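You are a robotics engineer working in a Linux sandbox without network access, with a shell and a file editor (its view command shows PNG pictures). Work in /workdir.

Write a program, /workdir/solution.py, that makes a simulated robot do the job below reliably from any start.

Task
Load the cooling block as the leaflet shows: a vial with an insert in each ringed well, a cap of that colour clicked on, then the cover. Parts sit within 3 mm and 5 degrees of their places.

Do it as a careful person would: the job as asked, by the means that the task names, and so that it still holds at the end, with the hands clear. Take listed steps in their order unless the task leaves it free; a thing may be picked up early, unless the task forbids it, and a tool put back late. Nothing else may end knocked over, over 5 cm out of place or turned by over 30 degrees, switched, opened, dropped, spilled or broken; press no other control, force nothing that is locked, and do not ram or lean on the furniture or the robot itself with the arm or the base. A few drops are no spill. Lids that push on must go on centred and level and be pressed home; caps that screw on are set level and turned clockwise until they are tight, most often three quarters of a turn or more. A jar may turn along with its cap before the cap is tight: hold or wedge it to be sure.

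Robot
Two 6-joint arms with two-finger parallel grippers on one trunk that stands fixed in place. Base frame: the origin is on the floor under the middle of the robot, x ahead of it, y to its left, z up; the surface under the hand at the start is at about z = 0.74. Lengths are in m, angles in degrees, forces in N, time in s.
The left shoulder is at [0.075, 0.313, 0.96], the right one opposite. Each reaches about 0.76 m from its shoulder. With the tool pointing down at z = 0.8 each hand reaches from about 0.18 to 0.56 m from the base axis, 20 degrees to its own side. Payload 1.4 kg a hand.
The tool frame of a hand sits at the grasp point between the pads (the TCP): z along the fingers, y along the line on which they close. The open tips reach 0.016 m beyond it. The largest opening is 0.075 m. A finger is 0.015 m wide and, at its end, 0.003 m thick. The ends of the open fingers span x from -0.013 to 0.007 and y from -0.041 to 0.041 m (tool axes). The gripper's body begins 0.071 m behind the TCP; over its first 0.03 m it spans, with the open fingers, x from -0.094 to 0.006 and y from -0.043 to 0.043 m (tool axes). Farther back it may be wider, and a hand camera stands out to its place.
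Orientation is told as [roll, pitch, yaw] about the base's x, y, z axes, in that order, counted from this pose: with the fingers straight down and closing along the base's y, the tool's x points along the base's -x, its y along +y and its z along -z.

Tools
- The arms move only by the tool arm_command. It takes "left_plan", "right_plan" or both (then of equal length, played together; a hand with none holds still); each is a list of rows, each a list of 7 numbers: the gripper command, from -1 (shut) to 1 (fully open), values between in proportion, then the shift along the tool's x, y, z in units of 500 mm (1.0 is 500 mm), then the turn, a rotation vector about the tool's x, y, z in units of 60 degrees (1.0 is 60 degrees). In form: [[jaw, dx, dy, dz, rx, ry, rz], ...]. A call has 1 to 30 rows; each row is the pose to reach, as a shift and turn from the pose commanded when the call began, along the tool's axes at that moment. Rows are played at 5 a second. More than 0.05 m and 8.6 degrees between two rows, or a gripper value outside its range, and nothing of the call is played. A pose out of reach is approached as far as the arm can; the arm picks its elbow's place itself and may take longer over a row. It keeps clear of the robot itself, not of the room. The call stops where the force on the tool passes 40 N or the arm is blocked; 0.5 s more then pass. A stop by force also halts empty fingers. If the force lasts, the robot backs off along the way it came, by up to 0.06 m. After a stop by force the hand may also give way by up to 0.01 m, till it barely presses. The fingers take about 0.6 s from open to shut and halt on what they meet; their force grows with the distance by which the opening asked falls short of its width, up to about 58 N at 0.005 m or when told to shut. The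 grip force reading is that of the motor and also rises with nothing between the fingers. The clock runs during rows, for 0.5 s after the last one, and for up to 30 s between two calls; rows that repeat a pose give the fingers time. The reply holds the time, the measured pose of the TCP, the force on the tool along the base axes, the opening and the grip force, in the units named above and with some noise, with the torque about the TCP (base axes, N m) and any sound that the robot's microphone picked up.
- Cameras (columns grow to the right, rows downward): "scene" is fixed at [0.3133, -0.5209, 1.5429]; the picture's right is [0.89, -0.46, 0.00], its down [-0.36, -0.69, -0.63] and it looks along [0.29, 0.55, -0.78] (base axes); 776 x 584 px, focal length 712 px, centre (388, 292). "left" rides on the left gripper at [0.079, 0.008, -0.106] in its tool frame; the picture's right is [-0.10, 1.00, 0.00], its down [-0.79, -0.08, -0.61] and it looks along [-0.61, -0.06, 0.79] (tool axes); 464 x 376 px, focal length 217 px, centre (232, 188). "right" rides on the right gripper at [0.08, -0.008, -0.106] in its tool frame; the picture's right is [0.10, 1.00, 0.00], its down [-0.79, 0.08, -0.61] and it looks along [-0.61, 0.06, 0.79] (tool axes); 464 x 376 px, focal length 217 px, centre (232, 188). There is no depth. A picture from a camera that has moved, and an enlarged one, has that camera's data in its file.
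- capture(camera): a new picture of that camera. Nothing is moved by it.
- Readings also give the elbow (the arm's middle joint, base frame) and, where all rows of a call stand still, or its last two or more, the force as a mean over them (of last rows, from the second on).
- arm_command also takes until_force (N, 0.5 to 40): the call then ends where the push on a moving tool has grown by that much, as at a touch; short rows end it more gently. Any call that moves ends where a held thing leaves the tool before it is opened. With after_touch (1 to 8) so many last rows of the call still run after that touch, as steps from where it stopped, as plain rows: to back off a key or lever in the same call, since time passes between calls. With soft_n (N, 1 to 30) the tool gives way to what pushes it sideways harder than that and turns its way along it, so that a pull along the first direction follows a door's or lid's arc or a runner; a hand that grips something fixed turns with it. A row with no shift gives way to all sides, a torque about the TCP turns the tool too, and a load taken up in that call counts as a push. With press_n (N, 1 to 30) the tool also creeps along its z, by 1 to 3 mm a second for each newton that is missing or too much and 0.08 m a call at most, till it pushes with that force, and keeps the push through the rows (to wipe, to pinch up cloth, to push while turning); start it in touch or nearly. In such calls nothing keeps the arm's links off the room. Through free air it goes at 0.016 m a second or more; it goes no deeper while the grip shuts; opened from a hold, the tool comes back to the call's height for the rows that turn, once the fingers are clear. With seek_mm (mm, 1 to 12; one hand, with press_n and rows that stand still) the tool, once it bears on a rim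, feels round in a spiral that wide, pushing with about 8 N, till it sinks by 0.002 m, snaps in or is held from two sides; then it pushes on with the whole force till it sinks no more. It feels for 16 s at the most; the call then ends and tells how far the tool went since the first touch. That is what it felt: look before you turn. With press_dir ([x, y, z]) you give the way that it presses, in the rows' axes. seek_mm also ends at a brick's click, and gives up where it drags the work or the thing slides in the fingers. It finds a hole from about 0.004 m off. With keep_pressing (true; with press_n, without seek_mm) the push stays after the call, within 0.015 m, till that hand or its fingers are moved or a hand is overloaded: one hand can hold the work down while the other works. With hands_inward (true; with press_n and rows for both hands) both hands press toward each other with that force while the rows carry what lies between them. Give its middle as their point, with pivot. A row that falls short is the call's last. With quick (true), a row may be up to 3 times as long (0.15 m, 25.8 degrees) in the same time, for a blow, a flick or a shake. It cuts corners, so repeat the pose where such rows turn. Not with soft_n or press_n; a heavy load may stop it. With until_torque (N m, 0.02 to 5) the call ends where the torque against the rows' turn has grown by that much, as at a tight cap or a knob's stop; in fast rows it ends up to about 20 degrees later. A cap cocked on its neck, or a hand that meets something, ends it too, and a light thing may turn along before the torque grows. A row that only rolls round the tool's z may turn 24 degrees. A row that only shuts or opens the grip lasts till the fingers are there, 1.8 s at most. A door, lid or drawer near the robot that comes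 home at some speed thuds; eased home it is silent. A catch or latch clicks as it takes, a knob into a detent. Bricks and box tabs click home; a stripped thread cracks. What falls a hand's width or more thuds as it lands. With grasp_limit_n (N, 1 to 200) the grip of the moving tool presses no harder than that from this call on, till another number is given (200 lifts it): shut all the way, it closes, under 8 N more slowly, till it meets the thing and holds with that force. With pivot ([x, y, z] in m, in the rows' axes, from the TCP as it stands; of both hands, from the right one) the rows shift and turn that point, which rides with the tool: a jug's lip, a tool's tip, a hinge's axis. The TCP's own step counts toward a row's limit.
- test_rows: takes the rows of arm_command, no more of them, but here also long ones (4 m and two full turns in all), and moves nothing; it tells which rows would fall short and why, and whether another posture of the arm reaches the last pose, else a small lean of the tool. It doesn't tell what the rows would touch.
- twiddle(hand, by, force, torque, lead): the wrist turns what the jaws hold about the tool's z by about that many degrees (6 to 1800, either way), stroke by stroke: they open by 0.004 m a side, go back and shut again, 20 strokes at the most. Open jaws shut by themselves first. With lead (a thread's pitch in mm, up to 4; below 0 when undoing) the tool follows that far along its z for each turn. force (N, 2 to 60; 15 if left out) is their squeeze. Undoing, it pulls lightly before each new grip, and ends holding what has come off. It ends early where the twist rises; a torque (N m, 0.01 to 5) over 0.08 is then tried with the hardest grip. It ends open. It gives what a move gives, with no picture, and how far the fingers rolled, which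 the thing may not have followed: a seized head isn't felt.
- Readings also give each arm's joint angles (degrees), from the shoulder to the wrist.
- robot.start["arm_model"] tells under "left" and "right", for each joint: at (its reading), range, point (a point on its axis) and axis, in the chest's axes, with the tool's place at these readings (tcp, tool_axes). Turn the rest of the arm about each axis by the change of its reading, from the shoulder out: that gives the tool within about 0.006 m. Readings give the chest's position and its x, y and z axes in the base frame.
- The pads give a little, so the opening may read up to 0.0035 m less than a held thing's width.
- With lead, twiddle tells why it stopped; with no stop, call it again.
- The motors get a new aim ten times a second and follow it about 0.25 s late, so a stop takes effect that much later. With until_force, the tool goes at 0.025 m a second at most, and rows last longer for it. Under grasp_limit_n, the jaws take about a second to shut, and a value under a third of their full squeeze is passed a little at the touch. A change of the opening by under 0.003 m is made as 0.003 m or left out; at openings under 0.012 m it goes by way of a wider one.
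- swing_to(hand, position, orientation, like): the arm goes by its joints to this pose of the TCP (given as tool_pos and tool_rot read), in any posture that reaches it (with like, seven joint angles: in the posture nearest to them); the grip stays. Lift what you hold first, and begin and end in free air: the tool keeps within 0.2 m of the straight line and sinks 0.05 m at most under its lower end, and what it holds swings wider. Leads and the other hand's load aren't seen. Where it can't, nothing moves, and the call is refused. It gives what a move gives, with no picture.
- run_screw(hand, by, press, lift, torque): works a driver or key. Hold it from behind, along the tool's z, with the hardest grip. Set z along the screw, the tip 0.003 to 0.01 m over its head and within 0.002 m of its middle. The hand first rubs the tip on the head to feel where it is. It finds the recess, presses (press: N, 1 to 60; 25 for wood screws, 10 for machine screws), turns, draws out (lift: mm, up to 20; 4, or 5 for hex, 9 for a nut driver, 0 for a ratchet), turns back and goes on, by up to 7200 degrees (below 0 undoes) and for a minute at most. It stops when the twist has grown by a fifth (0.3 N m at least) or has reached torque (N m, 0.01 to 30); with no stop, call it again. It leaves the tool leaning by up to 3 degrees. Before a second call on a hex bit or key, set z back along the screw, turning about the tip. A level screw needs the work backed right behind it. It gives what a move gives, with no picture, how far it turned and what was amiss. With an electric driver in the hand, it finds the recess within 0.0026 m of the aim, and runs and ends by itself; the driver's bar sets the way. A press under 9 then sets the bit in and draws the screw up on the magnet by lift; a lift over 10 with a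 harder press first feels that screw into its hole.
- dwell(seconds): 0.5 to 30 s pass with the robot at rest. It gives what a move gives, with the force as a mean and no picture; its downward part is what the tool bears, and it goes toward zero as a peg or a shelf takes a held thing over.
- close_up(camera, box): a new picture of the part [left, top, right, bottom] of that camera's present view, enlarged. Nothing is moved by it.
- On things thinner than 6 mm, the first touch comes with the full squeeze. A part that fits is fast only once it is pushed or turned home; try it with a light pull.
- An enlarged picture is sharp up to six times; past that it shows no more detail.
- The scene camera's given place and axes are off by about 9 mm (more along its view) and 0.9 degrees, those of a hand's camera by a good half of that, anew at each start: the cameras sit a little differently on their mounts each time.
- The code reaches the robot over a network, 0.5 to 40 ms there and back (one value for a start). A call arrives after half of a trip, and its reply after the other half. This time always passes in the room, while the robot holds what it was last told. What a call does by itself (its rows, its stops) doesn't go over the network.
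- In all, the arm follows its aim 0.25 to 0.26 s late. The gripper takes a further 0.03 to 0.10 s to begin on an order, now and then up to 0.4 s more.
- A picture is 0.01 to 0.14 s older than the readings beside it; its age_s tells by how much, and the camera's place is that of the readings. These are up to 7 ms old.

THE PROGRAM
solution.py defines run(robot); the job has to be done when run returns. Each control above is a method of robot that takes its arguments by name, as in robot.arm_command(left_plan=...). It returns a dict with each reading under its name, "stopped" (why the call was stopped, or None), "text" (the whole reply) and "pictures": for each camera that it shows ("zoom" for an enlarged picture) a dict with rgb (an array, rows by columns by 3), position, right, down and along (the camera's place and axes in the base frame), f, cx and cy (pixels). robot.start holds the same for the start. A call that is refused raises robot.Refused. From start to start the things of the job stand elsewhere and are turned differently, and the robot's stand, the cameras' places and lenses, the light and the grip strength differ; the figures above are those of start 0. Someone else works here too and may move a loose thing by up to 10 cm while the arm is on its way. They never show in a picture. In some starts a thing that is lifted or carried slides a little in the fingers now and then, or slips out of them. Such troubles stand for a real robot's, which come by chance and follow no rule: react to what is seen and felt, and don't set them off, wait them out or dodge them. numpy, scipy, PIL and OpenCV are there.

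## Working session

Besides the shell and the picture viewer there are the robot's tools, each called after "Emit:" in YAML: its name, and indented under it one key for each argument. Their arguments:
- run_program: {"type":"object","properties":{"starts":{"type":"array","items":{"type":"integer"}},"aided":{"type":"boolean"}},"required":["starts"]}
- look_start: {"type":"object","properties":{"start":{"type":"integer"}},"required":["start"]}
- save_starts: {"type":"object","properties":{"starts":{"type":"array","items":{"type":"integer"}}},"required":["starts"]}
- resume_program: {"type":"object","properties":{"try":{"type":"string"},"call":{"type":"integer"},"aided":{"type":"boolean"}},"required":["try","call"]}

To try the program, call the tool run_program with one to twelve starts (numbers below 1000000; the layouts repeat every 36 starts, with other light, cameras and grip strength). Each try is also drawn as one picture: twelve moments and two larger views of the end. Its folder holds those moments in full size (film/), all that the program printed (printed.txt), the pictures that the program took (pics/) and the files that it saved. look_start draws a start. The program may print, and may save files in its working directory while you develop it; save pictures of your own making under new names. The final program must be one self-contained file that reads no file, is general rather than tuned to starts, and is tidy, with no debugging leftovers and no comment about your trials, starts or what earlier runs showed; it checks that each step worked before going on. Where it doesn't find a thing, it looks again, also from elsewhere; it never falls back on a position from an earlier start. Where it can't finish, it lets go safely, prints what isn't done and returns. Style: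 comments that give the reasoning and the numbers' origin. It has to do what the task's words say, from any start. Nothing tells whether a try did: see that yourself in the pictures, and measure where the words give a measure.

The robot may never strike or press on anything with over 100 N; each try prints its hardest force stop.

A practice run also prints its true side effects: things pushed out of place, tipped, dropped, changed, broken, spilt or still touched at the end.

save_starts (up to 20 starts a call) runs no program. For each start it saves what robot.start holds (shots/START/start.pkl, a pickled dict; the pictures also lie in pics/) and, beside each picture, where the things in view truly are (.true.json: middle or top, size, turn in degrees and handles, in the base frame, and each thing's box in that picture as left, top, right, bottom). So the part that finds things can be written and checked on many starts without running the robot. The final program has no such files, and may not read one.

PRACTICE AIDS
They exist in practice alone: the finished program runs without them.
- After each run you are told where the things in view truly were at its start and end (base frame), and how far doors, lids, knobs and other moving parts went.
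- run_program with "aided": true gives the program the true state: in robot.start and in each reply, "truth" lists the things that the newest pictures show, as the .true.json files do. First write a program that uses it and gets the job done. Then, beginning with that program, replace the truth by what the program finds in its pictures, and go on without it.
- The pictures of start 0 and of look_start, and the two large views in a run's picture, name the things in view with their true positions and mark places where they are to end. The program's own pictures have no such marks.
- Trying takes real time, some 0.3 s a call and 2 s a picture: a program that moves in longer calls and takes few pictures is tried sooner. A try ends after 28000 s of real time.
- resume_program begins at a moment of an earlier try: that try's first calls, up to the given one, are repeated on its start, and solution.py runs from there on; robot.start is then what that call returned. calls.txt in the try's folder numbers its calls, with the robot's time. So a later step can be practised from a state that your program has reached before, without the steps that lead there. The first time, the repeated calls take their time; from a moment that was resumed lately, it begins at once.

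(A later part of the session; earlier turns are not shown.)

```bash
cd /workdir && cat src/a_geometry.py src/b_view.py src/c_block.py src/d_outline.py
```

```text
import copy
import itertools

import cv2
import numpy as np
from scipy import ndimage
from scipy.spatial.transform import Rotation

MM = 0.001
DEG = np.pi / 180
UP = np.array([0.0, 0.0, 1.0])


class Trouble(Exception):
    """A step did not work; the text says which."""


# ---------------------------------------------------------------- geometry

def unit(v):
    return v / np.linalg.norm(v, axis=-1, keepdims=True)


def norm(v):
    return float(np.linalg.norm(v))


def turn(rotvec):
    return cv2.Rodrigues(np.asarray(rotvec, float))[0]


def rotvec(R):
    return Rotation.from_matrix(R).as_rotvec()


def pose(R, p):
    T = np.eye(4)
    T[:3, :3], T[:3, 3] = R, p
    return T


def inverse(T):
    return pose(T[:3, :3].T, -T[:3, :3].T @ T[:3, 3])


def apply(T, points):
    return points @ T[:3, :3].T + T[:3, 3]


def shifted(T, shift):
    return pose(T[:3, :3], T[:3, 3] + shift)


def nudged(T, x, about=None):
    """T shifted by x[:3] and turned by x[3:6] about a point, all in base axes."""
    about = T[:3, 3] if about is None else about
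    R = turn(x[3:6])
    return pose(R @ T[:3, :3], about + R @ (T[:3, 3] - about) + x[:3])


def difference(A, B):
    """The shift and turn that take pose B to pose A."""
    return np.r_[A[:3, 3] - B[:3, 3], rotvec(A[:3, :3] @ B[:3, :3].T)]


def between(A, B, step, angle=7 * DEG):
    """Poses on the straight way from A to B, at most this step and angle apart."""
    change = difference(B, A)
    count = max(1, int(np.ceil(max(norm(change[:3]) / step, norm(change[3:]) / angle))))
    return [nudged(A, change * k / count) for k in range(1, count + 1)]


def turn_between(a, b):
    """The shortest turn that takes the direction a to b, as a rotation vector."""
    axis = np.cross(a, b)
    return axis / max(norm(axis), 1e-12) * np.arctan2(norm(axis), a @ b)


def heading(angle):
    return np.array([np.cos(angle), np.sin(angle), 0.0])


def bearing(v):
    return float(np.arctan2(v[1], v[0]))


def wrap(angle, period=2 * np.pi):
    return (angle + period / 2) % period - period / 2


def flat(v):
    return v * np.array([1.0, 1.0, 0.0])


def nearest_rotation(M):
    u, _, v = np.linalg.svd(M)
    return u @ v


FINGERS_DOWN = np.diag([-1.0, 1.0, -1.0])


def leaning(azimuth, lean):
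    """Tool axes with the jaws closing level and the fingers leaning out towards azimuth."""
    return turn(UP * azimuth) @ turn([0.0, -lean, 0.0]) @ FINGERS_DOWN


def basis(axis, side):
    """Axes with z along axis and y as near to side as can be."""
    side = unit(side - (side @ axis) * axis)
    return np.c_[np.cross(side, axis), side, axis]


def robust_fit(residuals, x, sigma, scale, centre=0.0, rounds=5):
    """Gauss-Newton with a Cauchy loss, and a prior of width sigma round centre."""
    x, sigma = np.array(x, float), np.asarray(sigma, float)
    for _ in range(rounds):
        r = residuals(x)
        J = np.stack([(residuals(x + 1e-4 * s * e) - r) / 1e-4
                      for s, e in zip(sigma, np.eye(len(x)))], axis=1)
        w = 1 / (scale ** 2 + r ** 2)
        step = np.linalg.solve((J.T * w) @ J + np.eye(len(x)), -(J.T * w) @ r - (x - centre) / sigma)
        x += step * sigma
        if np.abs(J @ step).max(initial=0) < 0.02 * np.min(scale):
            break
    return x


# ---------------------------------------------------------------- pictures

# Lens blur mixes light, not display values: edges lie true only after the gamma is undone.
LINEAR = ((np.arange(256) / 255) ** 2.2).astype(np.float32)


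def display(light):
    return 255 * np.maximum(light, 0) ** (1 / 2.2)


def camera_pose(picture):
    axes = np.c_[picture["right"], picture["down"], picture["along"]]
    return pose(nearest_rotation(axes), picture["position"])


def sample(image, uv):
    """The image at these pixel places (any shape); zero outside it."""
    at = uv.reshape(len(uv), -1, 2).astype(np.float32)
    values = cv2.remap(image, at, None, cv2.INTER_LINEAR)
    return values.reshape(uv.shape[:-1] + image.shape[2:])


class View:
    """A picture, freed of its colour cast, with the best known pose of its camera."""

    def __init__(self, picture, camera, cast=1.0):
        self.rgb = np.ascontiguousarray(np.clip(np.round(picture["rgb"] / cast), 0, 255), dtype=np.uint8)
        self.light = cv2.GaussianBlur(LINEAR[self.rgb], (0, 0), 0.7)
        self.f = picture["f"]
        self.centre = np.array([picture["cx"], picture["cy"]]) - 0.5
        self.size = np.array(self.rgb.shape[1::-1])
        self.camera = camera
        self.hidden = np.zeros(self.rgb.shape[:2], np.uint8)  # where something nearer is in the way
        self.by_block = None  # the camera's pose as the block shows it, if that has been found

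    @property
    def eye(self):
        return self.camera[:3, 3]

    def project(self, points, camera=None):
        camera = self.camera if camera is None else camera
        p = (points - camera[:3, 3]) @ camera[:3, :3]
        return p[..., :2] / np.maximum(p[..., 2:], 1e-3) * self.f + self.centre

    def rays(self, uv):
        xy = (uv - self.centre) / self.f
        return unit(np.concatenate([xy, np.ones(xy.shape[:-1] + (1,))], -1)) @ self.camera[:3, :3].T

    def at_height(self, uv, z):
        rays = self.rays(uv)
        return self.eye + rays * (z - self.eye[2]) / np.minimum(rays[..., 2:], -1e-3)

    def pixels_per_metre(self, point):
        return self.f / max((point - self.eye) @ self.camera[:3, 2], 0.02)

    def shows(self, uv, margin=1):
        inside = ((uv > margin) & (uv < self.size - 1 - margin)).all(-1)
        at = np.clip(np.round(uv), 0, self.size - 1).astype(int)
        return inside & (self.hidden[at[..., 1], at[..., 0]] == 0)

    def shadow(self, points, margin=0.0):
        """The mask of what a convex body, given by its corners, covers in this picture."""
        mask = np.zeros_like(self.hidden)
        ahead = points[(points - self.eye) @ self.camera[:3, 2] > 0.01]
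        if len(ahead) > 2:
            hull = cv2.convexHull(np.clip(self.project(ahead), -5000, 5000).astype(np.int32))
            cv2.fillConvexPoly(mask, hull, 1)
            width = round(2 * margin * self.pixels_per_metre(ahead.mean(0)))
            cv2.polylines(mask, [hull], True, 1, max(width, 1))
        return mask

    def hide(self, points, margin=0.0):
        self.hidden = self.hidden | self.shadow(points, margin)

    def from_above(self, middle, half, step):
        """The picture redrawn on the level plane through middle, and each new pixel's place."""
        g = np.arange(-half, half, step)
        places = middle + np.stack(np.meshgrid(g, g, [0.0]), -1)[:, :, 0]
        return sample(self.rgb, self.project(places)), places

    def normals(self, points, tangents, outward):
        """Pixel places of points on an outline, and the outline's outward normals there."""
        uv = self.project(points)
        along = unit(self.project(points + 1e-4 * tangents) - uv + 1e-12)
        normals = along[:, ::-1] * [1, -1]
        side = ((self.project(points + 1e-4 * outward) - uv) * normals).sum(1, keepdims=True)
        return uv, np.where(side < 0, -normals, normals)

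    def slopes(self, uv, normals, reach, sigma=1.0):
        """Colour, and its change per pixel, along each normal in half-pixel steps."""
        steps = np.arange(-np.ceil(reach) - 3, np.ceil(reach) + 3.1, 0.5)
        lines = uv[:, None] + steps[:, None] * normals[:, None]
        beside = (normals[:, ::-1] * [1.2, -1.2])[:, None]
        colour = sum(sample(self.light, lines + k * beside) for k in (-1, 0, 1)) / 3
        slope = 2 * ndimage.gaussian_filter1d(colour, 2 * sigma, axis=1, order=1)
        seen = ndimage.minimum_filter1d(self.shows(lines), 9, axis=1)
        return steps, colour, slope * seen[..., None]


def best_peak(steps, strength, weight):
    """Place, index and height of the best local peak in each row of strength."""
    left, middle, right = strength[:, :-2], strength[:, 1:-1], strength[:, 2:]
    peaks = (middle >= left) & (middle > right) & (left != 0) & (right != 0)
    score = np.where(peaks, middle, 0) * weight[..., 1:-1]
    rows, k = np.arange(len(strength)), score.argmax(1)
    a, b, c = left[rows, k], middle[rows, k], right[rows, k]
    fine = 0.25 * (a - c) / np.minimum(a - 2 * b + c, -1e-9)
    return steps[k + 1] + np.clip(fine, -0.5, 0.5), k + 1, score[rows, k]


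# Hue ranges in degrees, wide enough for a colour cast; the table's green is paler than a cap's.
HUES = {"red": (338, 372), "amber": (6, 36), "rose": (315, 366), "yellow": (38, 68),
        "green": (105, 170), "blue": (196, 232)}
CAP_COLOURS = ("red", "yellow", "green")


def coloured(rgb, name, saturation=0.4):
    hsv = cv2.cvtColor(rgb.reshape(1, -1, 3).astype(np.float32), cv2.COLOR_RGB2HSV)[0]
    low, high = HUES[name]
    hit = ((hsv[:, 0] - low) % 360 <= high - low) & (hsv[:, 1] > saturation) & (hsv[:, 2] > 22)
    return hit.reshape(rgb.shape[:-1])


def circle(count):
    a = np.arange(count) * 2 * np.pi / count
    return np.c_[np.cos(a), np.sin(a), np.zeros(count)]


# ---------------------------------------------------------------- the cooling block

# Sizes as measured on the parts. The block's frame has its origin in the middle of the
# top face and x along the rows of six wells.
TABLE_Z = 0.740
BLOCK_TOP_Z = TABLE_Z + 26 * MM
WELL_PITCH, WELL_RADIUS, RING_RADIUS = 20 * MM, 7.7 * MM, 9.3 * MM
WELLS = np.array([[i - 2.5, j - 1.5, 0.0] for j in range(4) for i in range(6)]) * WELL_PITCH


def well_spots(view, middle, half):
    """Places on the block's top plane of round dark spots as large as a well."""
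    step = 0.7 * MM
    image, places = view.from_above(middle, half, step)
    grey = cv2.GaussianBlur(image.max(2), (0, 0), 1)
    around = cv2.morphologyEx(grey, cv2.MORPH_CLOSE, np.ones((29, 29), np.uint8))
    dark = ((grey < 0.75 * around) & (around > 70)).astype(np.uint8)
    spots = []
    for contour in cv2.findContours(dark, cv2.RETR_LIST, cv2.CHAIN_APPROX_NONE)[0]:
        area = cv2.contourArea(contour)
        if 0.45 < area * step ** 2 / (np.pi * WELL_RADIUS ** 2) < 1.6:
            (u, v), (a, b), _ = cv2.fitEllipse(contour)
            if abs(area / (np.pi * a * b / 4) - 1) < 0.05 and min(a, b) > 0.6 * max(a, b):
                spots.append(places[0, 0] + np.array([u, v, 0]) * step)
    return np.array(spots).reshape(-1, 3)


def lattice(spots):
    """The largest set of spots that lies on a square grid, and their whole-number places."""
    best = np.zeros((0, 3)), np.zeros((0, 2))
    for seed in spots if len(spots) > 3 else []:
        offsets = (spots - seed)[:, :2]
        near = offsets[np.abs(np.linalg.norm(offsets, axis=1) / WELL_PITCH - 1) < 0.25]
        pairs = [(a, b) for a in near for b in near if a[0] * b[1] - a[1] * b[0] > 0.9 * norm(a) * norm(b)]
        if not pairs:
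            continue
        rows = np.c_[offsets, np.ones(len(spots))]
        grid = offsets @ np.linalg.inv(np.array(pairs[0]))
        for span in (1.5, 2.5, 5.5, 5.5):
            cells = np.round(grid)
            good = (np.abs(grid - cells).max(1) < 0.22) & (np.abs(cells).max(1) < span)
            grid = rows @ np.linalg.lstsq(rows[good], cells[good], rcond=None)[0]
        if good.sum() > len(best[0]):
            best = spots[good], cells[good]
    return best


def camera_from_spots(view, spots, wells, block):
    """The camera's pose that puts these wells where the spots are seen."""
    uv, points = view.project(spots), apply(block, wells)
    x = robust_fit(lambda x: (view.project(points, nudged(view.camera, x, block[:3, 3])) - uv).ravel(),
                   np.zeros(6), [0.2, 0.2, 0.03, 0.1, 0.1, 0.5], 1.0, rounds=20)
    return nudged(view.camera, x, block[:3, 3])


def find_block(view, middle, half):
    """A first guess at the block's pose from a view that shows nearly all its wells."""
    spots, cells = lattice(well_spots(view, middle, half))
    if len(spots) < 14 or sorted(np.ptp(cells, axis=0)) != [3, 5]:
        return None
    if np.ptp(cells[:, 0]) == 3:
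        cells = cells[:, ::-1] * [1, -1]
    cells = cells - (cells.max(0) + cells.min(0)) / 2
    fit = np.linalg.lstsq(np.c_[cells, np.ones(len(cells))], spots, rcond=None)[0]
    return pose(turn(UP * bearing(fit[0])), fit[2]), spots, np.c_[cells * WELL_PITCH, np.zeros(len(cells))]


def colour_cast(view, block):
    """How far each colour channel is from neutral on the bare grey between the wells."""
    uv = view.project(apply(block, WELLS.reshape(4, 6, 3)[1:, 1:].reshape(-1, 3) - [WELL_PITCH / 2, WELL_PITCH / 2, 0]))
    rgb = sample(view.rgb, uv)[view.shows(uv)].astype(float)
    rgb = rgb[(rgb.max(1) < 250) & (rgb.min(1) > 60)]
    return np.median(rgb / rgb.mean(1, keepdims=True), axis=0) if len(rgb) > 4 else np.ones(3)


def ring_colours(view, block):
    """For each colour, the well that it rings."""
    rings = apply(block, WELLS[:, None] + RING_RADIUS * circle(24))
    rgb = sample(view.rgb, view.project(rings))
    shares = {name: coloured(rgb, name, 0.22).mean(1) for name in CAP_COLOURS}
    return {name: int(share.argmax()) for name, share in shares.items() if share.max() > 0.45}


def rings_agree(view, block, rings):
    """Whether the rings show where they should, if any is in sight: the rims alone would fit as well one well off."""
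    in_sight = 0
    for colour, well in rings.items():
        uv = view.project(apply(block, WELLS[well] + RING_RADIUS * circle(36)))
        if coloured(sample(view.rgb, uv), colour, 0.2).sum() > 6:  # a neighbour's ring would give three points
            return True
        in_sight += view.shows(uv).sum()
    return in_sight < 18


def rim_edges(view, centres, reach):
    """Points round wells at these centres; for each, its normal and the nearest edge in the picture, and whether that is a rim."""
    outward = np.tile(circle(24), (len(centres), 1))
    points = np.repeat(centres, 24, axis=0) + WELL_RADIUS * outward
    uv, normals = view.normals(points, np.cross(UP, outward), outward)
    steps, colour, slope = view.slopes(uv, normals, reach)
    offset, k, height = best_peak(steps, slope.mean(2), np.exp(-0.5 * (steps / reach) ** 2))
    outside, inside = (colour.mean(2)[np.arange(len(k)), np.clip(k + d, 0, len(steps) - 1)] for d in (5, -5))
    return points, normals, uv + offset[:, None] * normals, (height > 0.008) & (outside > 1.5 * inside)


def fits_better_a_well_off(view, block, skip):
    """The rims repeat, so a fit can lock on the wrong ones; then wells show beyond one edge of the block."""
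    grid = np.array([[i - 3.5, j - 2.5, 0.0] for j in range(6) for i in range(8)]) * WELL_PITCH
    points, _, edges, rim = rim_edges(view, apply(block, grid), 2)
    uv = view.project(points)
    evidence = (2 * (rim & (np.linalg.norm(edges - uv, axis=1) < 1)) - view.shows(uv, 4)).reshape(6, 8, -1).sum(2)
    for well in skip:
        evidence[1 + well // 6, 1 + well % 6] = 0
    totals = np.array([[evidence[j:j + 4, i:i + 6].sum() for i in range(3)] for j in range(3)])
    return totals.max() > totals[1, 1] + 24


def register(view, block, skip=(), slack=4 * MM):
    """The camera's true pose, fitted to the rims of the plain wells; None if they aren't there."""
    view, first, about = copy.copy(view), view.camera, block[:3, 3]
    centres = apply(block, np.delete(WELLS, list(skip), axis=0))
    x = np.zeros(7)
    for reach in (max(slack * view.pixels_per_metre(about), 3), 5, 2.5, 2):
        points, normals, edges, rim = rim_edges(view, centres, reach)
        if rim.sum() < 60:
            return None

        def residuals(x):  # the last unknown is the glare that seems to narrow all wells alike
            return ((view.project(points[rim], nudged(first, x, about)) - edges[rim]) * normals[rim]).sum(1) - x[6]

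        x = robust_fit(residuals, x, [0.005] * 3 + [0.01] * 3 + [0.2], max(reach / 6, 0.35), rounds=8)
        view.camera = nudged(first, x, about)
    agree = (np.abs(residuals(x)) < 0.7).sum()
    if agree < max(70, 0.5 * view.shows(view.project(points), 4).sum()) or fits_better_a_well_off(view, block, skip):
        return None
    return view.camera

# ---------------------------------------------------------------- fitting outlines

def motions(axes, shifts, turns):
    """Columns of likely motions: shifts along and turns about the given axes; zero means none."""
    M = np.zeros((6, 6))
    M[:3, :3], M[3:, 3:] = axes * shifts, axes * turns
    return M[:, np.abs(M).sum(0) > 0]


class Fit:
    """A fitted pose, with the number of outline points in each view that lie on an edge, and that could."""

    def __init__(self, T, agree, visible):
        self.T, self.agree, self.visible = T, np.array(agree), np.array(visible)
        self.shares = self.agree / np.maximum(self.visible, 12)
        self.share = self.agree.sum() / max(self.visible.sum(), 12)
        self.evidence = (2 * self.agree - self.visible).sum()


def trace(shape, T, view, slack):
    """How strongly an edge of this shape's look shows at each distance across its outline."""
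    points, tangents, outward = shape.outline(T, view)
    keep = view.shows(view.project(points), 3)
    if keep.sum() < 3:
        return None
    points = points[keep]
    uv, normals = view.normals(points, tangents[keep], outward[keep])
    reach = max(slack * view.pixels_per_metre(points.mean(0)), 2.0)
    steps, colour, slope = view.slopes(uv, normals, reach)
    level = ndimage.uniform_filter1d(ndimage.maximum_filter1d(colour.mean(2), 17, axis=1), 13, axis=1)
    if shape.looks is None:  # a clear thing has no colour, and its faint edges show only over some length
        contrast = np.linalg.norm(ndimage.uniform_filter1d(slope, 3, axis=0), axis=2)
        merit = contrast / (contrast + 0.02 * level + 0.001)
        merit = np.maximum(merit - 0.7 * ndimage.uniform_filter1d(merit, 25, axis=1), 0)
    else:
        contrast, like = np.linalg.norm(slope, axis=2), shape.looks(colour)
        inside, outside = np.maximum(np.roll(like, 5, axis=1), np.roll(like, 9, axis=1)), np.roll(like, -5, axis=1)
        merit = inside * (1 - 0.6 * outside) * contrast / (contrast + 0.06 * level + 0.002)
    return dict(view=view, points=points, uv=uv, normals=normals, steps=steps, reach=reach,
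                contrast=contrast, merit=merit)


def fit_outline(shape, T, views, freedom, about, slack):
    """Moves a shape from T, within its freedom, till its outline lies on edges in all views.

    A trial of many poses finds the right edges among others; least squares then refine it.
    Gives the Fit.
    """
    def placed(z):
        return nudged(T, freedom @ z, about)

    def shift_per_unit(t, z):
        own = apply(inverse(placed(z)), t["points"])
        moved = [t["view"].project(apply(placed(z + 1e-3 * e), own)) for e in np.eye(len(z))]
        return ((np.array(moved) - t["uv"]) * t["normals"]).sum(2).T / 1e-3

    z = np.zeros(freedom.shape[1])
    random = np.random.default_rng(0)
    for spread in (1.3, 0.35):
        trials = np.r_[[0 * z], spread * random.normal(size=(2500, len(z)))]
        score = -0.5 * ((z + trials) ** 2).sum(1)
        for t in filter(None, (trace(shape, placed(z), view, slack * spread) for view in views)):
            merit = ndimage.gaussian_filter1d(t["merit"], max(t["reach"] / 10, 1), axis=1, mode="constant")
            merit[:, [0, -1]] = 0
            k = np.clip(np.round(2 * (shift_per_unit(t, z) @ trials.T - t["steps"][0])), 0, len(t["steps"]) - 1)
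            score += np.take_along_axis(merit, k.astype(int), 1).sum(0)
        z = z + trials[score.argmax()]
    for narrow in (max(slack / 6, 0.7 * MM), 0.5 * MM, 0.35 * MM):
        rows, offsets, groups = [np.zeros((0, len(z)))], [np.zeros(0)], []
        for view in views:
            t = trace(shape, placed(z), view, narrow)
            good = np.zeros(0, bool)
            if t:
                near = np.exp(-0.5 * (t["steps"] / t["reach"]) ** 2)
                offset, k, _ = best_peak(t["steps"], t["contrast"], near * t["merit"] / (t["contrast"] + 1e-9))
                good = t["merit"][np.arange(len(k)), k] > 0.15
                rows.append(shift_per_unit(t, z)[good])
                offsets.append(offset[good])
            groups.append(good)
        J, r, last = np.concatenate(rows), np.concatenate(offsets), z
        z = robust_fit(lambda z: J @ (z - last) - r, z, np.ones(len(z)), 0.8, rounds=8)
    agree = np.split(np.abs(J @ (z - last) - r) < 1.3, np.cumsum([g.sum() for g in groups])[:-1])
    return Fit(placed(z), [a.sum() for a in agree], [len(g) for g in groups])


def along_line(a, b, spacing):
    count = max(int(norm(b - a) / spacing), 1)
    return a + (np.arange(count)[:, None] + 0.5) / count * (b - a)


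def straight_edges(T, edges, spacing):
    """Points, tangents and outward directions of edges given as (from, to, outward)."""
    lines = [along_line(a, b, spacing) for a, b, _ in edges]
    tangents = np.concatenate([np.tile(unit(b - a), (len(p), 1)) for (a, b, _), p in zip(edges, lines)])
    outward = np.concatenate([np.tile(unit(out), (len(p), 1)) for (_, _, out), p in zip(edges, lines)])
    return apply(T, np.concatenate(lines)), tangents @ T[:3, :3].T, outward @ T[:3, :3].T
```

```bash
cd /workdir && cat src/e_hand.py src/f_arm.py
```

```text
# ---------------------------------------------------------------- the hand's shape

# A finger in the tool's axes, measured from the side, in mm: at each z its front and back
# edge, and its thickness at the front and at the back.
FINGER = np.array([[16, 5.5, -6.5, 3.1, 3.1], [14.5, 5.8, -8.5, 3.2, 3.2], [-14, 7.5, -35, 7, 5],
                   [-30, 8.5, -62, 13, 8], [-49, 9.2, -94, 25, 14], [-71, 10, -94, 38, 30]]) * MM


def finger_section(row, width, side):
    z, front, back, thick_front, thick_back = row
    y = width / 2
    return np.array([[front, y, z], [back, y, z], [back, y + thick_back, z], [front, y + thick_front, z]]) * [1, side, 1]


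def box_corners(low, high):
    return np.array([[x, y, z] for x in (low[0], high[0]) for y in (low[1], high[1]) for z in (low[2], high[2])])


def hand_bodies(width):
    """Convex pieces that make up the hand at this opening."""
    pieces = [np.r_[finger_section(a, width, side), finger_section(b, width, side)]
              for side in (-1, 1) for a, b in zip(FINGER, FINGER[1:])]
    return pieces + [box_corners([-0.094, -0.055, -0.101], [0.01, 0.055, -0.069])]


def hand_points(width):
    """Points on the hand's lower edges: what would touch first from above."""
    points = []
    for side in (-1, 1):
        sections = [finger_section(row, width, side) for row in FINGER]
        points += [along_line(sections[0][a], sections[0][b], 3 * MM) for a, b in ((0, 1), (3, 2))]
        for low, high in zip(sections, sections[1:]):
            spacing = 4 * MM if high[0, 2] > -0.04 else 8 * MM
            points += [low] + [along_line(a, b, spacing) for a, b in zip(low, high)]
            points.append(along_line((low[0] + low[3]) / 2, (high[0] + high[3]) / 2, spacing))
    for x, z in ((-0.094, -0.071), (-0.094, -0.101), (0.01, -0.071)):
        points.append(along_line(np.array([x, -0.055, z]), np.array([x, 0.055, z]), 9 * MM))
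    g = np.linspace(-17, 17, 4) * MM  # the camera's housing, on its stalk
    points.append(np.array([0.084, 0, -0.112]) + np.stack(np.meshgrid(g, 1.4 * g, g[[0, -1]]), -1).reshape(-1, 3))
    return np.concatenate(points)


class Fingers:
    """The outline of the fingers' ends, as their own camera sees it."""

    # From and to (mm; y counts from the pad's face) and the outward side: the tip, the pad's
    # end, the pad's back edge, and the outer front edge.
    EDGES = np.array([[[5.5, 0.1, 16], [5.5, 3.1, 16], [1, 0, 1]], [[5.5, 0.1, 16], [-6.5, 0.1, 14.9], [0, -1, 0]],
                      [[-8.5, 0.1, 12.9], [-27.7, 0.1, -14], [0, -1, 0]], [[5.8, 3.1, 15], [7, 5.8, -4], [0, 1, 0]]]) * MM

    def __init__(self, width):
        gap = np.array([[0, width / 2, 0], [0, width / 2, 0], [0, 0, 0]])
        self.edges = [(edge + gap) * [1, side, 1] for side in (-1, 1) for edge in self.EDGES]

    def outline(self, T, view):
        return straight_edges(T, self.edges, 0.6 * MM)

    @staticmethod
    def looks(colour):
        return np.clip((0.2 - colour.max(-1)) / 0.08, 0, 1)

# ---------------------------------------------------------------- an arm and its camera

JOINTS = [0, 1, 3, 4, 5, 6]  # the third of the seven readings belongs to no joint
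ELBOW, STRAIGHT = 2, 14 * DEG  # its place among the joints, and its reading with the arm stretched
JOINT_LAG = np.array([0.2, 0.4, 0.27, 0.2, 0.27, 0.2]) * DEG  # by which friction stops each short of its aim
JOINT_STIFFNESS = np.array([80, 80, 80, 10, 10, 10])  # N m per radian, from the torque read while pressing
FULL_OPENING = 75 * MM
CLEAR_Z = TABLE_Z + 72 * MM  # loads cross the bench this high: 15 mm over a capped vial
KNOB_CLEAR_Z = TABLE_Z + 92 * MM  # and the hands this high, 10 mm over the cover's knob
TRUNK_X, FOLDED = 0.17, 148 * DEG  # the robot keeps the hand in front of this, and the elbow's reading below that
PICTURE_SIZE = np.array([464, 376])
OPEN_HAND = hand_points(FULL_OPENING)[::3]


def wrist_of(tool):
    return apply(tool, np.array([-0.044, 0.0, -0.24]))


class Chain:
    """The arm's nominal kinematics, from the model that the robot gives."""

    def __init__(self, model, chest):
        self.home = np.radians(model["at"])[JOINTS]
        self.limits = np.radians(model["range"])[JOINTS]
        self.points = np.array(model["point"])[JOINTS] + chest
        self.axes = unit(np.array(model["axis"])[JOINTS])
        self.home_pose = pose(nearest_rotation(np.array(model["tool_axes"]).T), model["tcp"] + chest)

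    def forward(self, q):
        """The tool's pose, and its Jacobian, at these joint angles."""
        R, p = np.eye(3), np.zeros(3)
        axes, points = np.zeros((6, 3)), np.zeros((6, 3))
        for i in range(6):
            axes[i], points[i] = R @ self.axes[i], R @ self.points[i] + p
            R = R @ turn(self.axes[i] * (q[i] - self.home[i]))
            p = points[i] - R @ self.points[i]
        T = pose(R, p) @ self.home_pose
        return T, np.r_[np.cross(axes, T[:3, 3] - points).T, axes.T]

    def solve(self, T, q, forward=None):
        """Joint angles near q that give the pose T, or None."""
        q = np.array(q, float)
        for _ in range(25):
            at, J = (forward or self.forward)(q)
            error = difference(T, at)
            if np.abs(error).max() < 1e-5:
                return q
            step = np.linalg.solve(J.T @ J + 1e-6 * np.eye(6), J.T @ error)
            q += step * min(1.0, 0.4 / np.abs(step).max())
            q[ELBOW] = max(q[ELBOW], STRAIGHT + 2 * DEG)  # keeps the elbow up
        return None


class Arm:
    """One arm, moved in true coordinates.

    The readings miss the truth by up to 2 cm and several degrees, but smoothly. Every picture
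    of the block or the board tells where the camera truly was; joint offsets and gains, and
    the camera's seat, are fitted to these sightings.
    """

    # Spread of: joint offsets, joint gains, the camera's seat (shift, turn), and the shift
    # and yaw of the frame that the block's pose is given in.
    ERROR_SPREAD = np.r_[[0.035] * 6, [0.012] * 6, [0.005] * 3, [0.008] * 3, 0.025, 0.025, 0.002, 0.1]

    def __init__(self, robot, side):
        self.robot, self.side = robot, side
        start = robot.start
        self.chain = Chain(start["arm_model"][side], np.array(start["chest position"]))
        self.shoulder = self.chain.points[0]
        picture = start["pictures"][side]
        self.f, self.cast = picture["f"], np.ones(3)
        self.mount = inverse(self.chain.home_pose) @ camera_pose(picture)  # camera on the tool, as read
        self.seat = self.mount.copy()  # the same, as the fingers show it
        self.errors = np.zeros(len(self.ERROR_SPREAD))
        self.bias = np.eye(4)  # what the last picture showed beyond the model, such as the joints' play
        self.sightings = []
        self.aim = self.chain.home_pose  # the pose last commanded, in the readings' terms
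        self.aim_known = False
        self.opening = FULL_OPENING  # as last asked for
        self.held = self.grip = None  # the thing in the hand, and its pose in the tool's axes
        self.snapped = False  # whether what it last took has snapped on
        self.q = self.chain.home
        self.note(start)

    def note(self, reply):
        """Takes in the readings of a reply; the pose refines the joints' tenths of a degree."""
        R = Rotation.from_euler("xyz", reply[self.side + "_tool_rot"], degrees=True).as_matrix()
        self.read = pose(R @ FINGERS_DOWN, reply[self.side + "_tool_pos"])
        q = np.radians(reply[self.side + "_joint angles"])[JOINTS]
        T, J = self.chain.forward(q)
        weights = 0.04 * DEG / np.repeat([0.06 * MM, 0.04 * DEG], 3)
        J, missing = J * weights[:, None], difference(self.read, T) * weights
        self.q = q + np.linalg.solve(J.T @ J + np.eye(6), J.T @ missing)
        self.width = reply[self.side + "_width"]
        self.force = np.array(reply[self.side + "_contact_force"])
        self.snapped |= "snap" in str(reply.get("heard"))
        hitch = reply.get("stopped") or next((reply[key] for key in reply if "out of reach" in key), None)
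        if hitch:
            self.aim, self.aim_known = self.read, False
            raise Trouble(f"the {self.side} arm was stopped: {hitch}")

    # -- where things truly are

    def camera_at(self, q, errors=None):
        e = self.errors if errors is None else errors
        T, J = self.chain.forward(q + e[:6] + e[6:12] * (q - self.chain.home))
        return self.frame(e) @ T @ self.mount @ pose(turn(e[15:18]), e[12:15]), J

    @staticmethod
    def frame(errors):
        return nudged(np.eye(4), np.r_[errors[18:21], UP * errors[21]], np.array([0.5, 0, 0]))

    def tool_at(self, q):
        camera, J = self.camera_at(q)
        return self.bias @ camera @ inverse(self.seat), J

    @property
    def tool(self):
        return self.tool_at(self.q)[0]

    def learn(self, q, camera):
        """Refits the arm's errors with one more sighting."""
        weights = 1 / np.r_[1, 1, 0.5, 2, 2, 2] / MM  # the play of the first joint spares the height
        others = [s for s in self.sightings if np.abs(s[0] - q).max() > 3 * DEG]
        self.sightings = others[-19:] + [(q, camera)]
        self.errors = robust_fit(
            lambda e: np.concatenate([difference(self.camera_at(q, e)[0], C) * weights for q, C in self.sightings]),
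            self.errors, self.ERROR_SPREAD, 2.0 if len(self.sightings) > 3 else 5.0, rounds=6)
        self.bias = np.eye(4)

    def rebase(self):
        """Puts the sightings into the robot's own frame, as they now show it; gives that change."""
        change = inverse(self.frame(self.errors * (np.arange(22) != 20)))
        self.sightings = [(q, change @ camera) for q, camera in self.sightings]
        self.errors[[18, 19, 21]] = 0
        return change

    def trust(self, view, camera):
        """Takes this true pose of a view's camera as the arm's place until the next swing."""
        view.camera = camera
        self.bias = camera @ inverse(self.camera_at(view.q)[0])

    def joints_for(self, T, bend=25 * DEG):
        """Joint angles that truly put the tool at T; or None. The margins to all limits grow with the elbow's least bend."""
        away = wrist_of(T) - self.shoulder
        if norm(away) > 0.56:  # the stretched arm's length
            return None
        roll = wrap(bearing(T[:3, 1]) - np.pi / 2 - bearing(away))
        seed = np.array([bearing(away) * self.chain.axes[0][2], 0.7, 1.4, 0.7, np.pi / 2, roll * np.sign(self.chain.axes[5][2])])
        q = self.chain.solve(T, seed, self.tool_at)
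        if q is None or not STRAIGHT + bend < q[ELBOW] < FOLDED + 4 * DEG - bend / 6:
            return None
        read = self.chain.forward(q)[0]
        room = min(apply(read, OPEN_HAND)[:, 0].min(), wrist_of(read)[0]) - TRUNK_X
        low, high = self.chain.limits.T
        return q if room > 0.02 * bend - 8 * MM and np.minimum(q - low, high - q).min() > bend / 6 else None

    def reaches(self, T, bend=20 * DEG, lift=60 * MM):
        """Whether the tool can be at T, and can come down to it from this much higher."""
        return self.joints_for(T, bend) is not None and self.joints_for(shifted(T, lift * UP), bend / 2) is not None

    # -- looking

    def look(self, point, half):
        """A close-up that reaches half to either side of a point, with the camera's modelled pose."""
        p = apply(inverse(self.tool @ self.seat), point)
        middle = PICTURE_SIZE / 2 + self.f * p[:2] / max(p[2], 0.02)
        reach = PICTURE_SIZE / 2 * np.clip(self.f * half / max(p[2], 0.02) / 232, 1 / 6, 1)
        middle = np.clip(middle, reach, PICTURE_SIZE - reach)
        box = [int(round(v)) for v in (*(middle - reach), *(middle + reach))]
        picture = self.robot.close_up(camera=self.side, box=box)["pictures"]["zoom"]
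        q = self.chain.solve(camera_pose(picture) @ inverse(self.mount), self.q)
        self.q = self.q if q is None else q
        view = View(picture, self.tool @ self.seat, self.cast)
        view.q = self.q
        self.hide_hand(view, view.camera @ inverse(self.seat))
        return view

    def hide_hand(self, view, tool):
        for body in hand_bodies(self.width):
            view.hide(apply(tool, body), 0.5 * MM)

    # -- moving

    def play(self, poses, **options):
        """Sends poses, in the readings' terms, as rows."""
        jaw = float(np.clip(2 * self.opening / FULL_OPENING - 1, -1, 1))
        for first in range(0, len(poses), 30):
            steps = [inverse(self.aim) @ T for T in poses[first:first + 30]]
            rows = [[jaw, *(T[:3, 3] / 0.5).tolist(), *(rotvec(T[:3, :3]) / (60 * DEG)).tolist()] for T in steps]
            reply = self.robot.arm_command(**{self.side + "_plan": rows}, **options)
            self.aim = self.aim @ steps[-1]
            self.note(reply)

    def aims_along(self, path):
        """Rows that lead from the present aim through these joint angles, and rest at the last."""
        poses = [self.aim]
        for q in path:
            poses += between(poses[-1], self.chain.forward(q)[0], 40 * MM)
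        return poses[1:] + poses[-1:] * 2

    def nearest_joints(self, T, q):
        """Joint angles near q for T; where the arm is too short for it, for T drawn back towards the shoulder."""
        back = unit(flat(self.shoulder - wrist_of(T)))
        for distance in np.arange(0, 80, 2) * MM:
            found = self.chain.solve(shifted(T, distance * back), q, self.tool_at)
            if found is not None and found[ELBOW] > STRAIGHT + 10 * DEG:
                return found
        raise Trouble(f"the {self.side} arm can't reach {np.round(T[:3, 3], 3)}")

    def move(self, *goals, step=15 * MM, touching=False):
        """In straight lines through true poses, each joint aimed ahead by what friction holds it back."""
        first = q = self.q
        aims, start = [], self.tool
        for goal in goals:
            path = [q]
            for T in between(start, goal, step):
                path.append(self.nearest_joints(T, path[-1]))
            way = np.clip(np.gradient(path, axis=0) * len(path) / (0.4 * JOINT_LAG), -1, 1)
            aims += list(path + way * JOINT_LAG)
            q, start = path[-1], goal
        self.play(self.aims_along(aims))
        if not touching:
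            # Each call adds a little noise to the aim. A joint that has moved freely shows where its
            # aim truly lies, and the aim of one that has stuck can't be much farther off than its lag.
            moved = np.clip((self.q - first) / (0.15 * DEG), -1, 1) * way[-1]
            self.take_aim_as(aims[-1] + 0.5 * np.maximum(moved, 0) * (self.q + way[-1] * JOINT_LAG - aims[-1]))

    def take_aim_as(self, aim):
        """What lies between the joints and their aim beyond the lag, such as a load's sag, is thus kept in later moves."""
        self.aim = self.chain.forward(np.clip(aim, self.q - 1.3 * JOINT_LAG, self.q + 1.3 * JOINT_LAG))[0]

    def settle(self, T, across, height, tries=3):
        """Moves again till the tool is this near to T; tells whether it is."""
        for left in range(tries, -1, -1):
            error = difference(T, self.tool)
            if norm(error[:2]) < across and abs(error[2]) < height:
                return True
            if left:
                self.move(T, step=4 * MM)
        return False

    def swing(self, T):
        """To T by the robot's own path through free air."""
        self.bias = np.eye(4)
        q = self.joints_for(T, bend=8 * DEG)
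        if q is None:
            raise Trouble(f"the {self.side} arm can't reach {np.round(T[:3, 3], 3)}")
        self.swing_joints(q)

    def swing_joints(self, q):
        """Rows count from the aim, which a stop leaves unknown; a swing sets it anew."""
        aim = self.chain.forward(q)[0]
        angles = Rotation.from_matrix(aim[:3, :3] @ FINGERS_DOWN).as_euler("xyz", degrees=True)
        self.note(self.robot.swing_to(hand=self.side, position=aim[:3, 3].tolist(), orientation=angles.tolist(),
                                      like=np.degrees(np.insert(q, 2, 0.0)).tolist()))
        self.aim, self.aim_known = aim, True
        self.rest()
        self.take_aim_as(q)

    def rest(self):
        """After a long move the hand comes to rest later than its readings do."""
        self.note(self.robot.dwell(seconds=1.0))

    def hanging(self, T):
        """The heights of the lowest points of the hand, and of its load, with the tool at T."""
        load = apply(T @ self.grip, self.held.hull())[:, 2].min() if self.held else np.inf
        return np.array([apply(T, hand_points(self.opening))[:, 2].min(), load])

    def above(self, T, heights=(KNOB_CLEAR_Z, CLEAR_Z)):
        """T, raised till neither the hand nor its load hangs below these heights."""
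        return shifted(T, UP * max((heights - self.hanging(T)).max(), 0))

    def rise(self):
        """Straight up into free air."""
        T = self.above(self.tool)
        if T[2, 3] > self.tool[2, 3] + 4 * MM:
            self.move(T, step=8 * MM)

    def travel(self, T):
        """Up, and across to above T."""
        self.rise()
        if not self.aim_known:
            self.swing_joints(self.q)
        self.bias = np.eye(4)
        stops = [self.tool, T]
        q = self.joints_for(T, bend=0)
        if q is not None and np.abs(q - self.q).max() > 100 * DEG:  # the shorter turn may lead past the wrist's limit
            halfway = self.tool_at((self.q + q) / 2)[0]
            stops.insert(1, pose(halfway[:3, :3], (T[:3, 3] + self.tool[:3, 3]) / 2))
        stops = [self.above(stop) for stop in stops]
        self.move(*[self.above(way) for a, b in zip(stops, stops[1:]) for way in between(a, b, 0.1, 21 * DEG)], step=35 * MM)
        self.rest()

    def set_jaws(self, opening, rows=3, **options):
        self.opening = opening
        self.play([self.aim] * rows, **options)

    @property
    def gripping(self):
        """Whether something keeps the jaws from closing as far as they were told."""
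        return self.width > self.opening + 0.8 * MM

    def push(self, q, point, forces):
        """Pushes straight down at a point with these forces in turn, while the joints stay at q.

        The joints are springs, the wrist's far softer than the shoulder's. An aim simply set
        lower would tip the hand and push sideways; so each joint is aimed by its own torque.
        """
        T, J = self.tool_at(q)
        torque = J.T @ np.r_[-UP, np.cross(point - T[:3, 3], -UP)]
        self.play(self.aims_along([q + force * torque / JOINT_STIFFNESS for force in forces]))

    def touch_down(self, T):
        """Lowers the hand to T and on till something holds it up; then takes the push off."""
        for beyond in (4 * MM, 8 * MM, 12 * MM):
            self.move(shifted(T, -beyond * UP), step=2.5 * MM, touching=True)
            if self.tool[2, 3] > T[2, 3] - beyond + 2.5 * MM:
                break
        self.push(self.q, T[:3, 3], [1])
```

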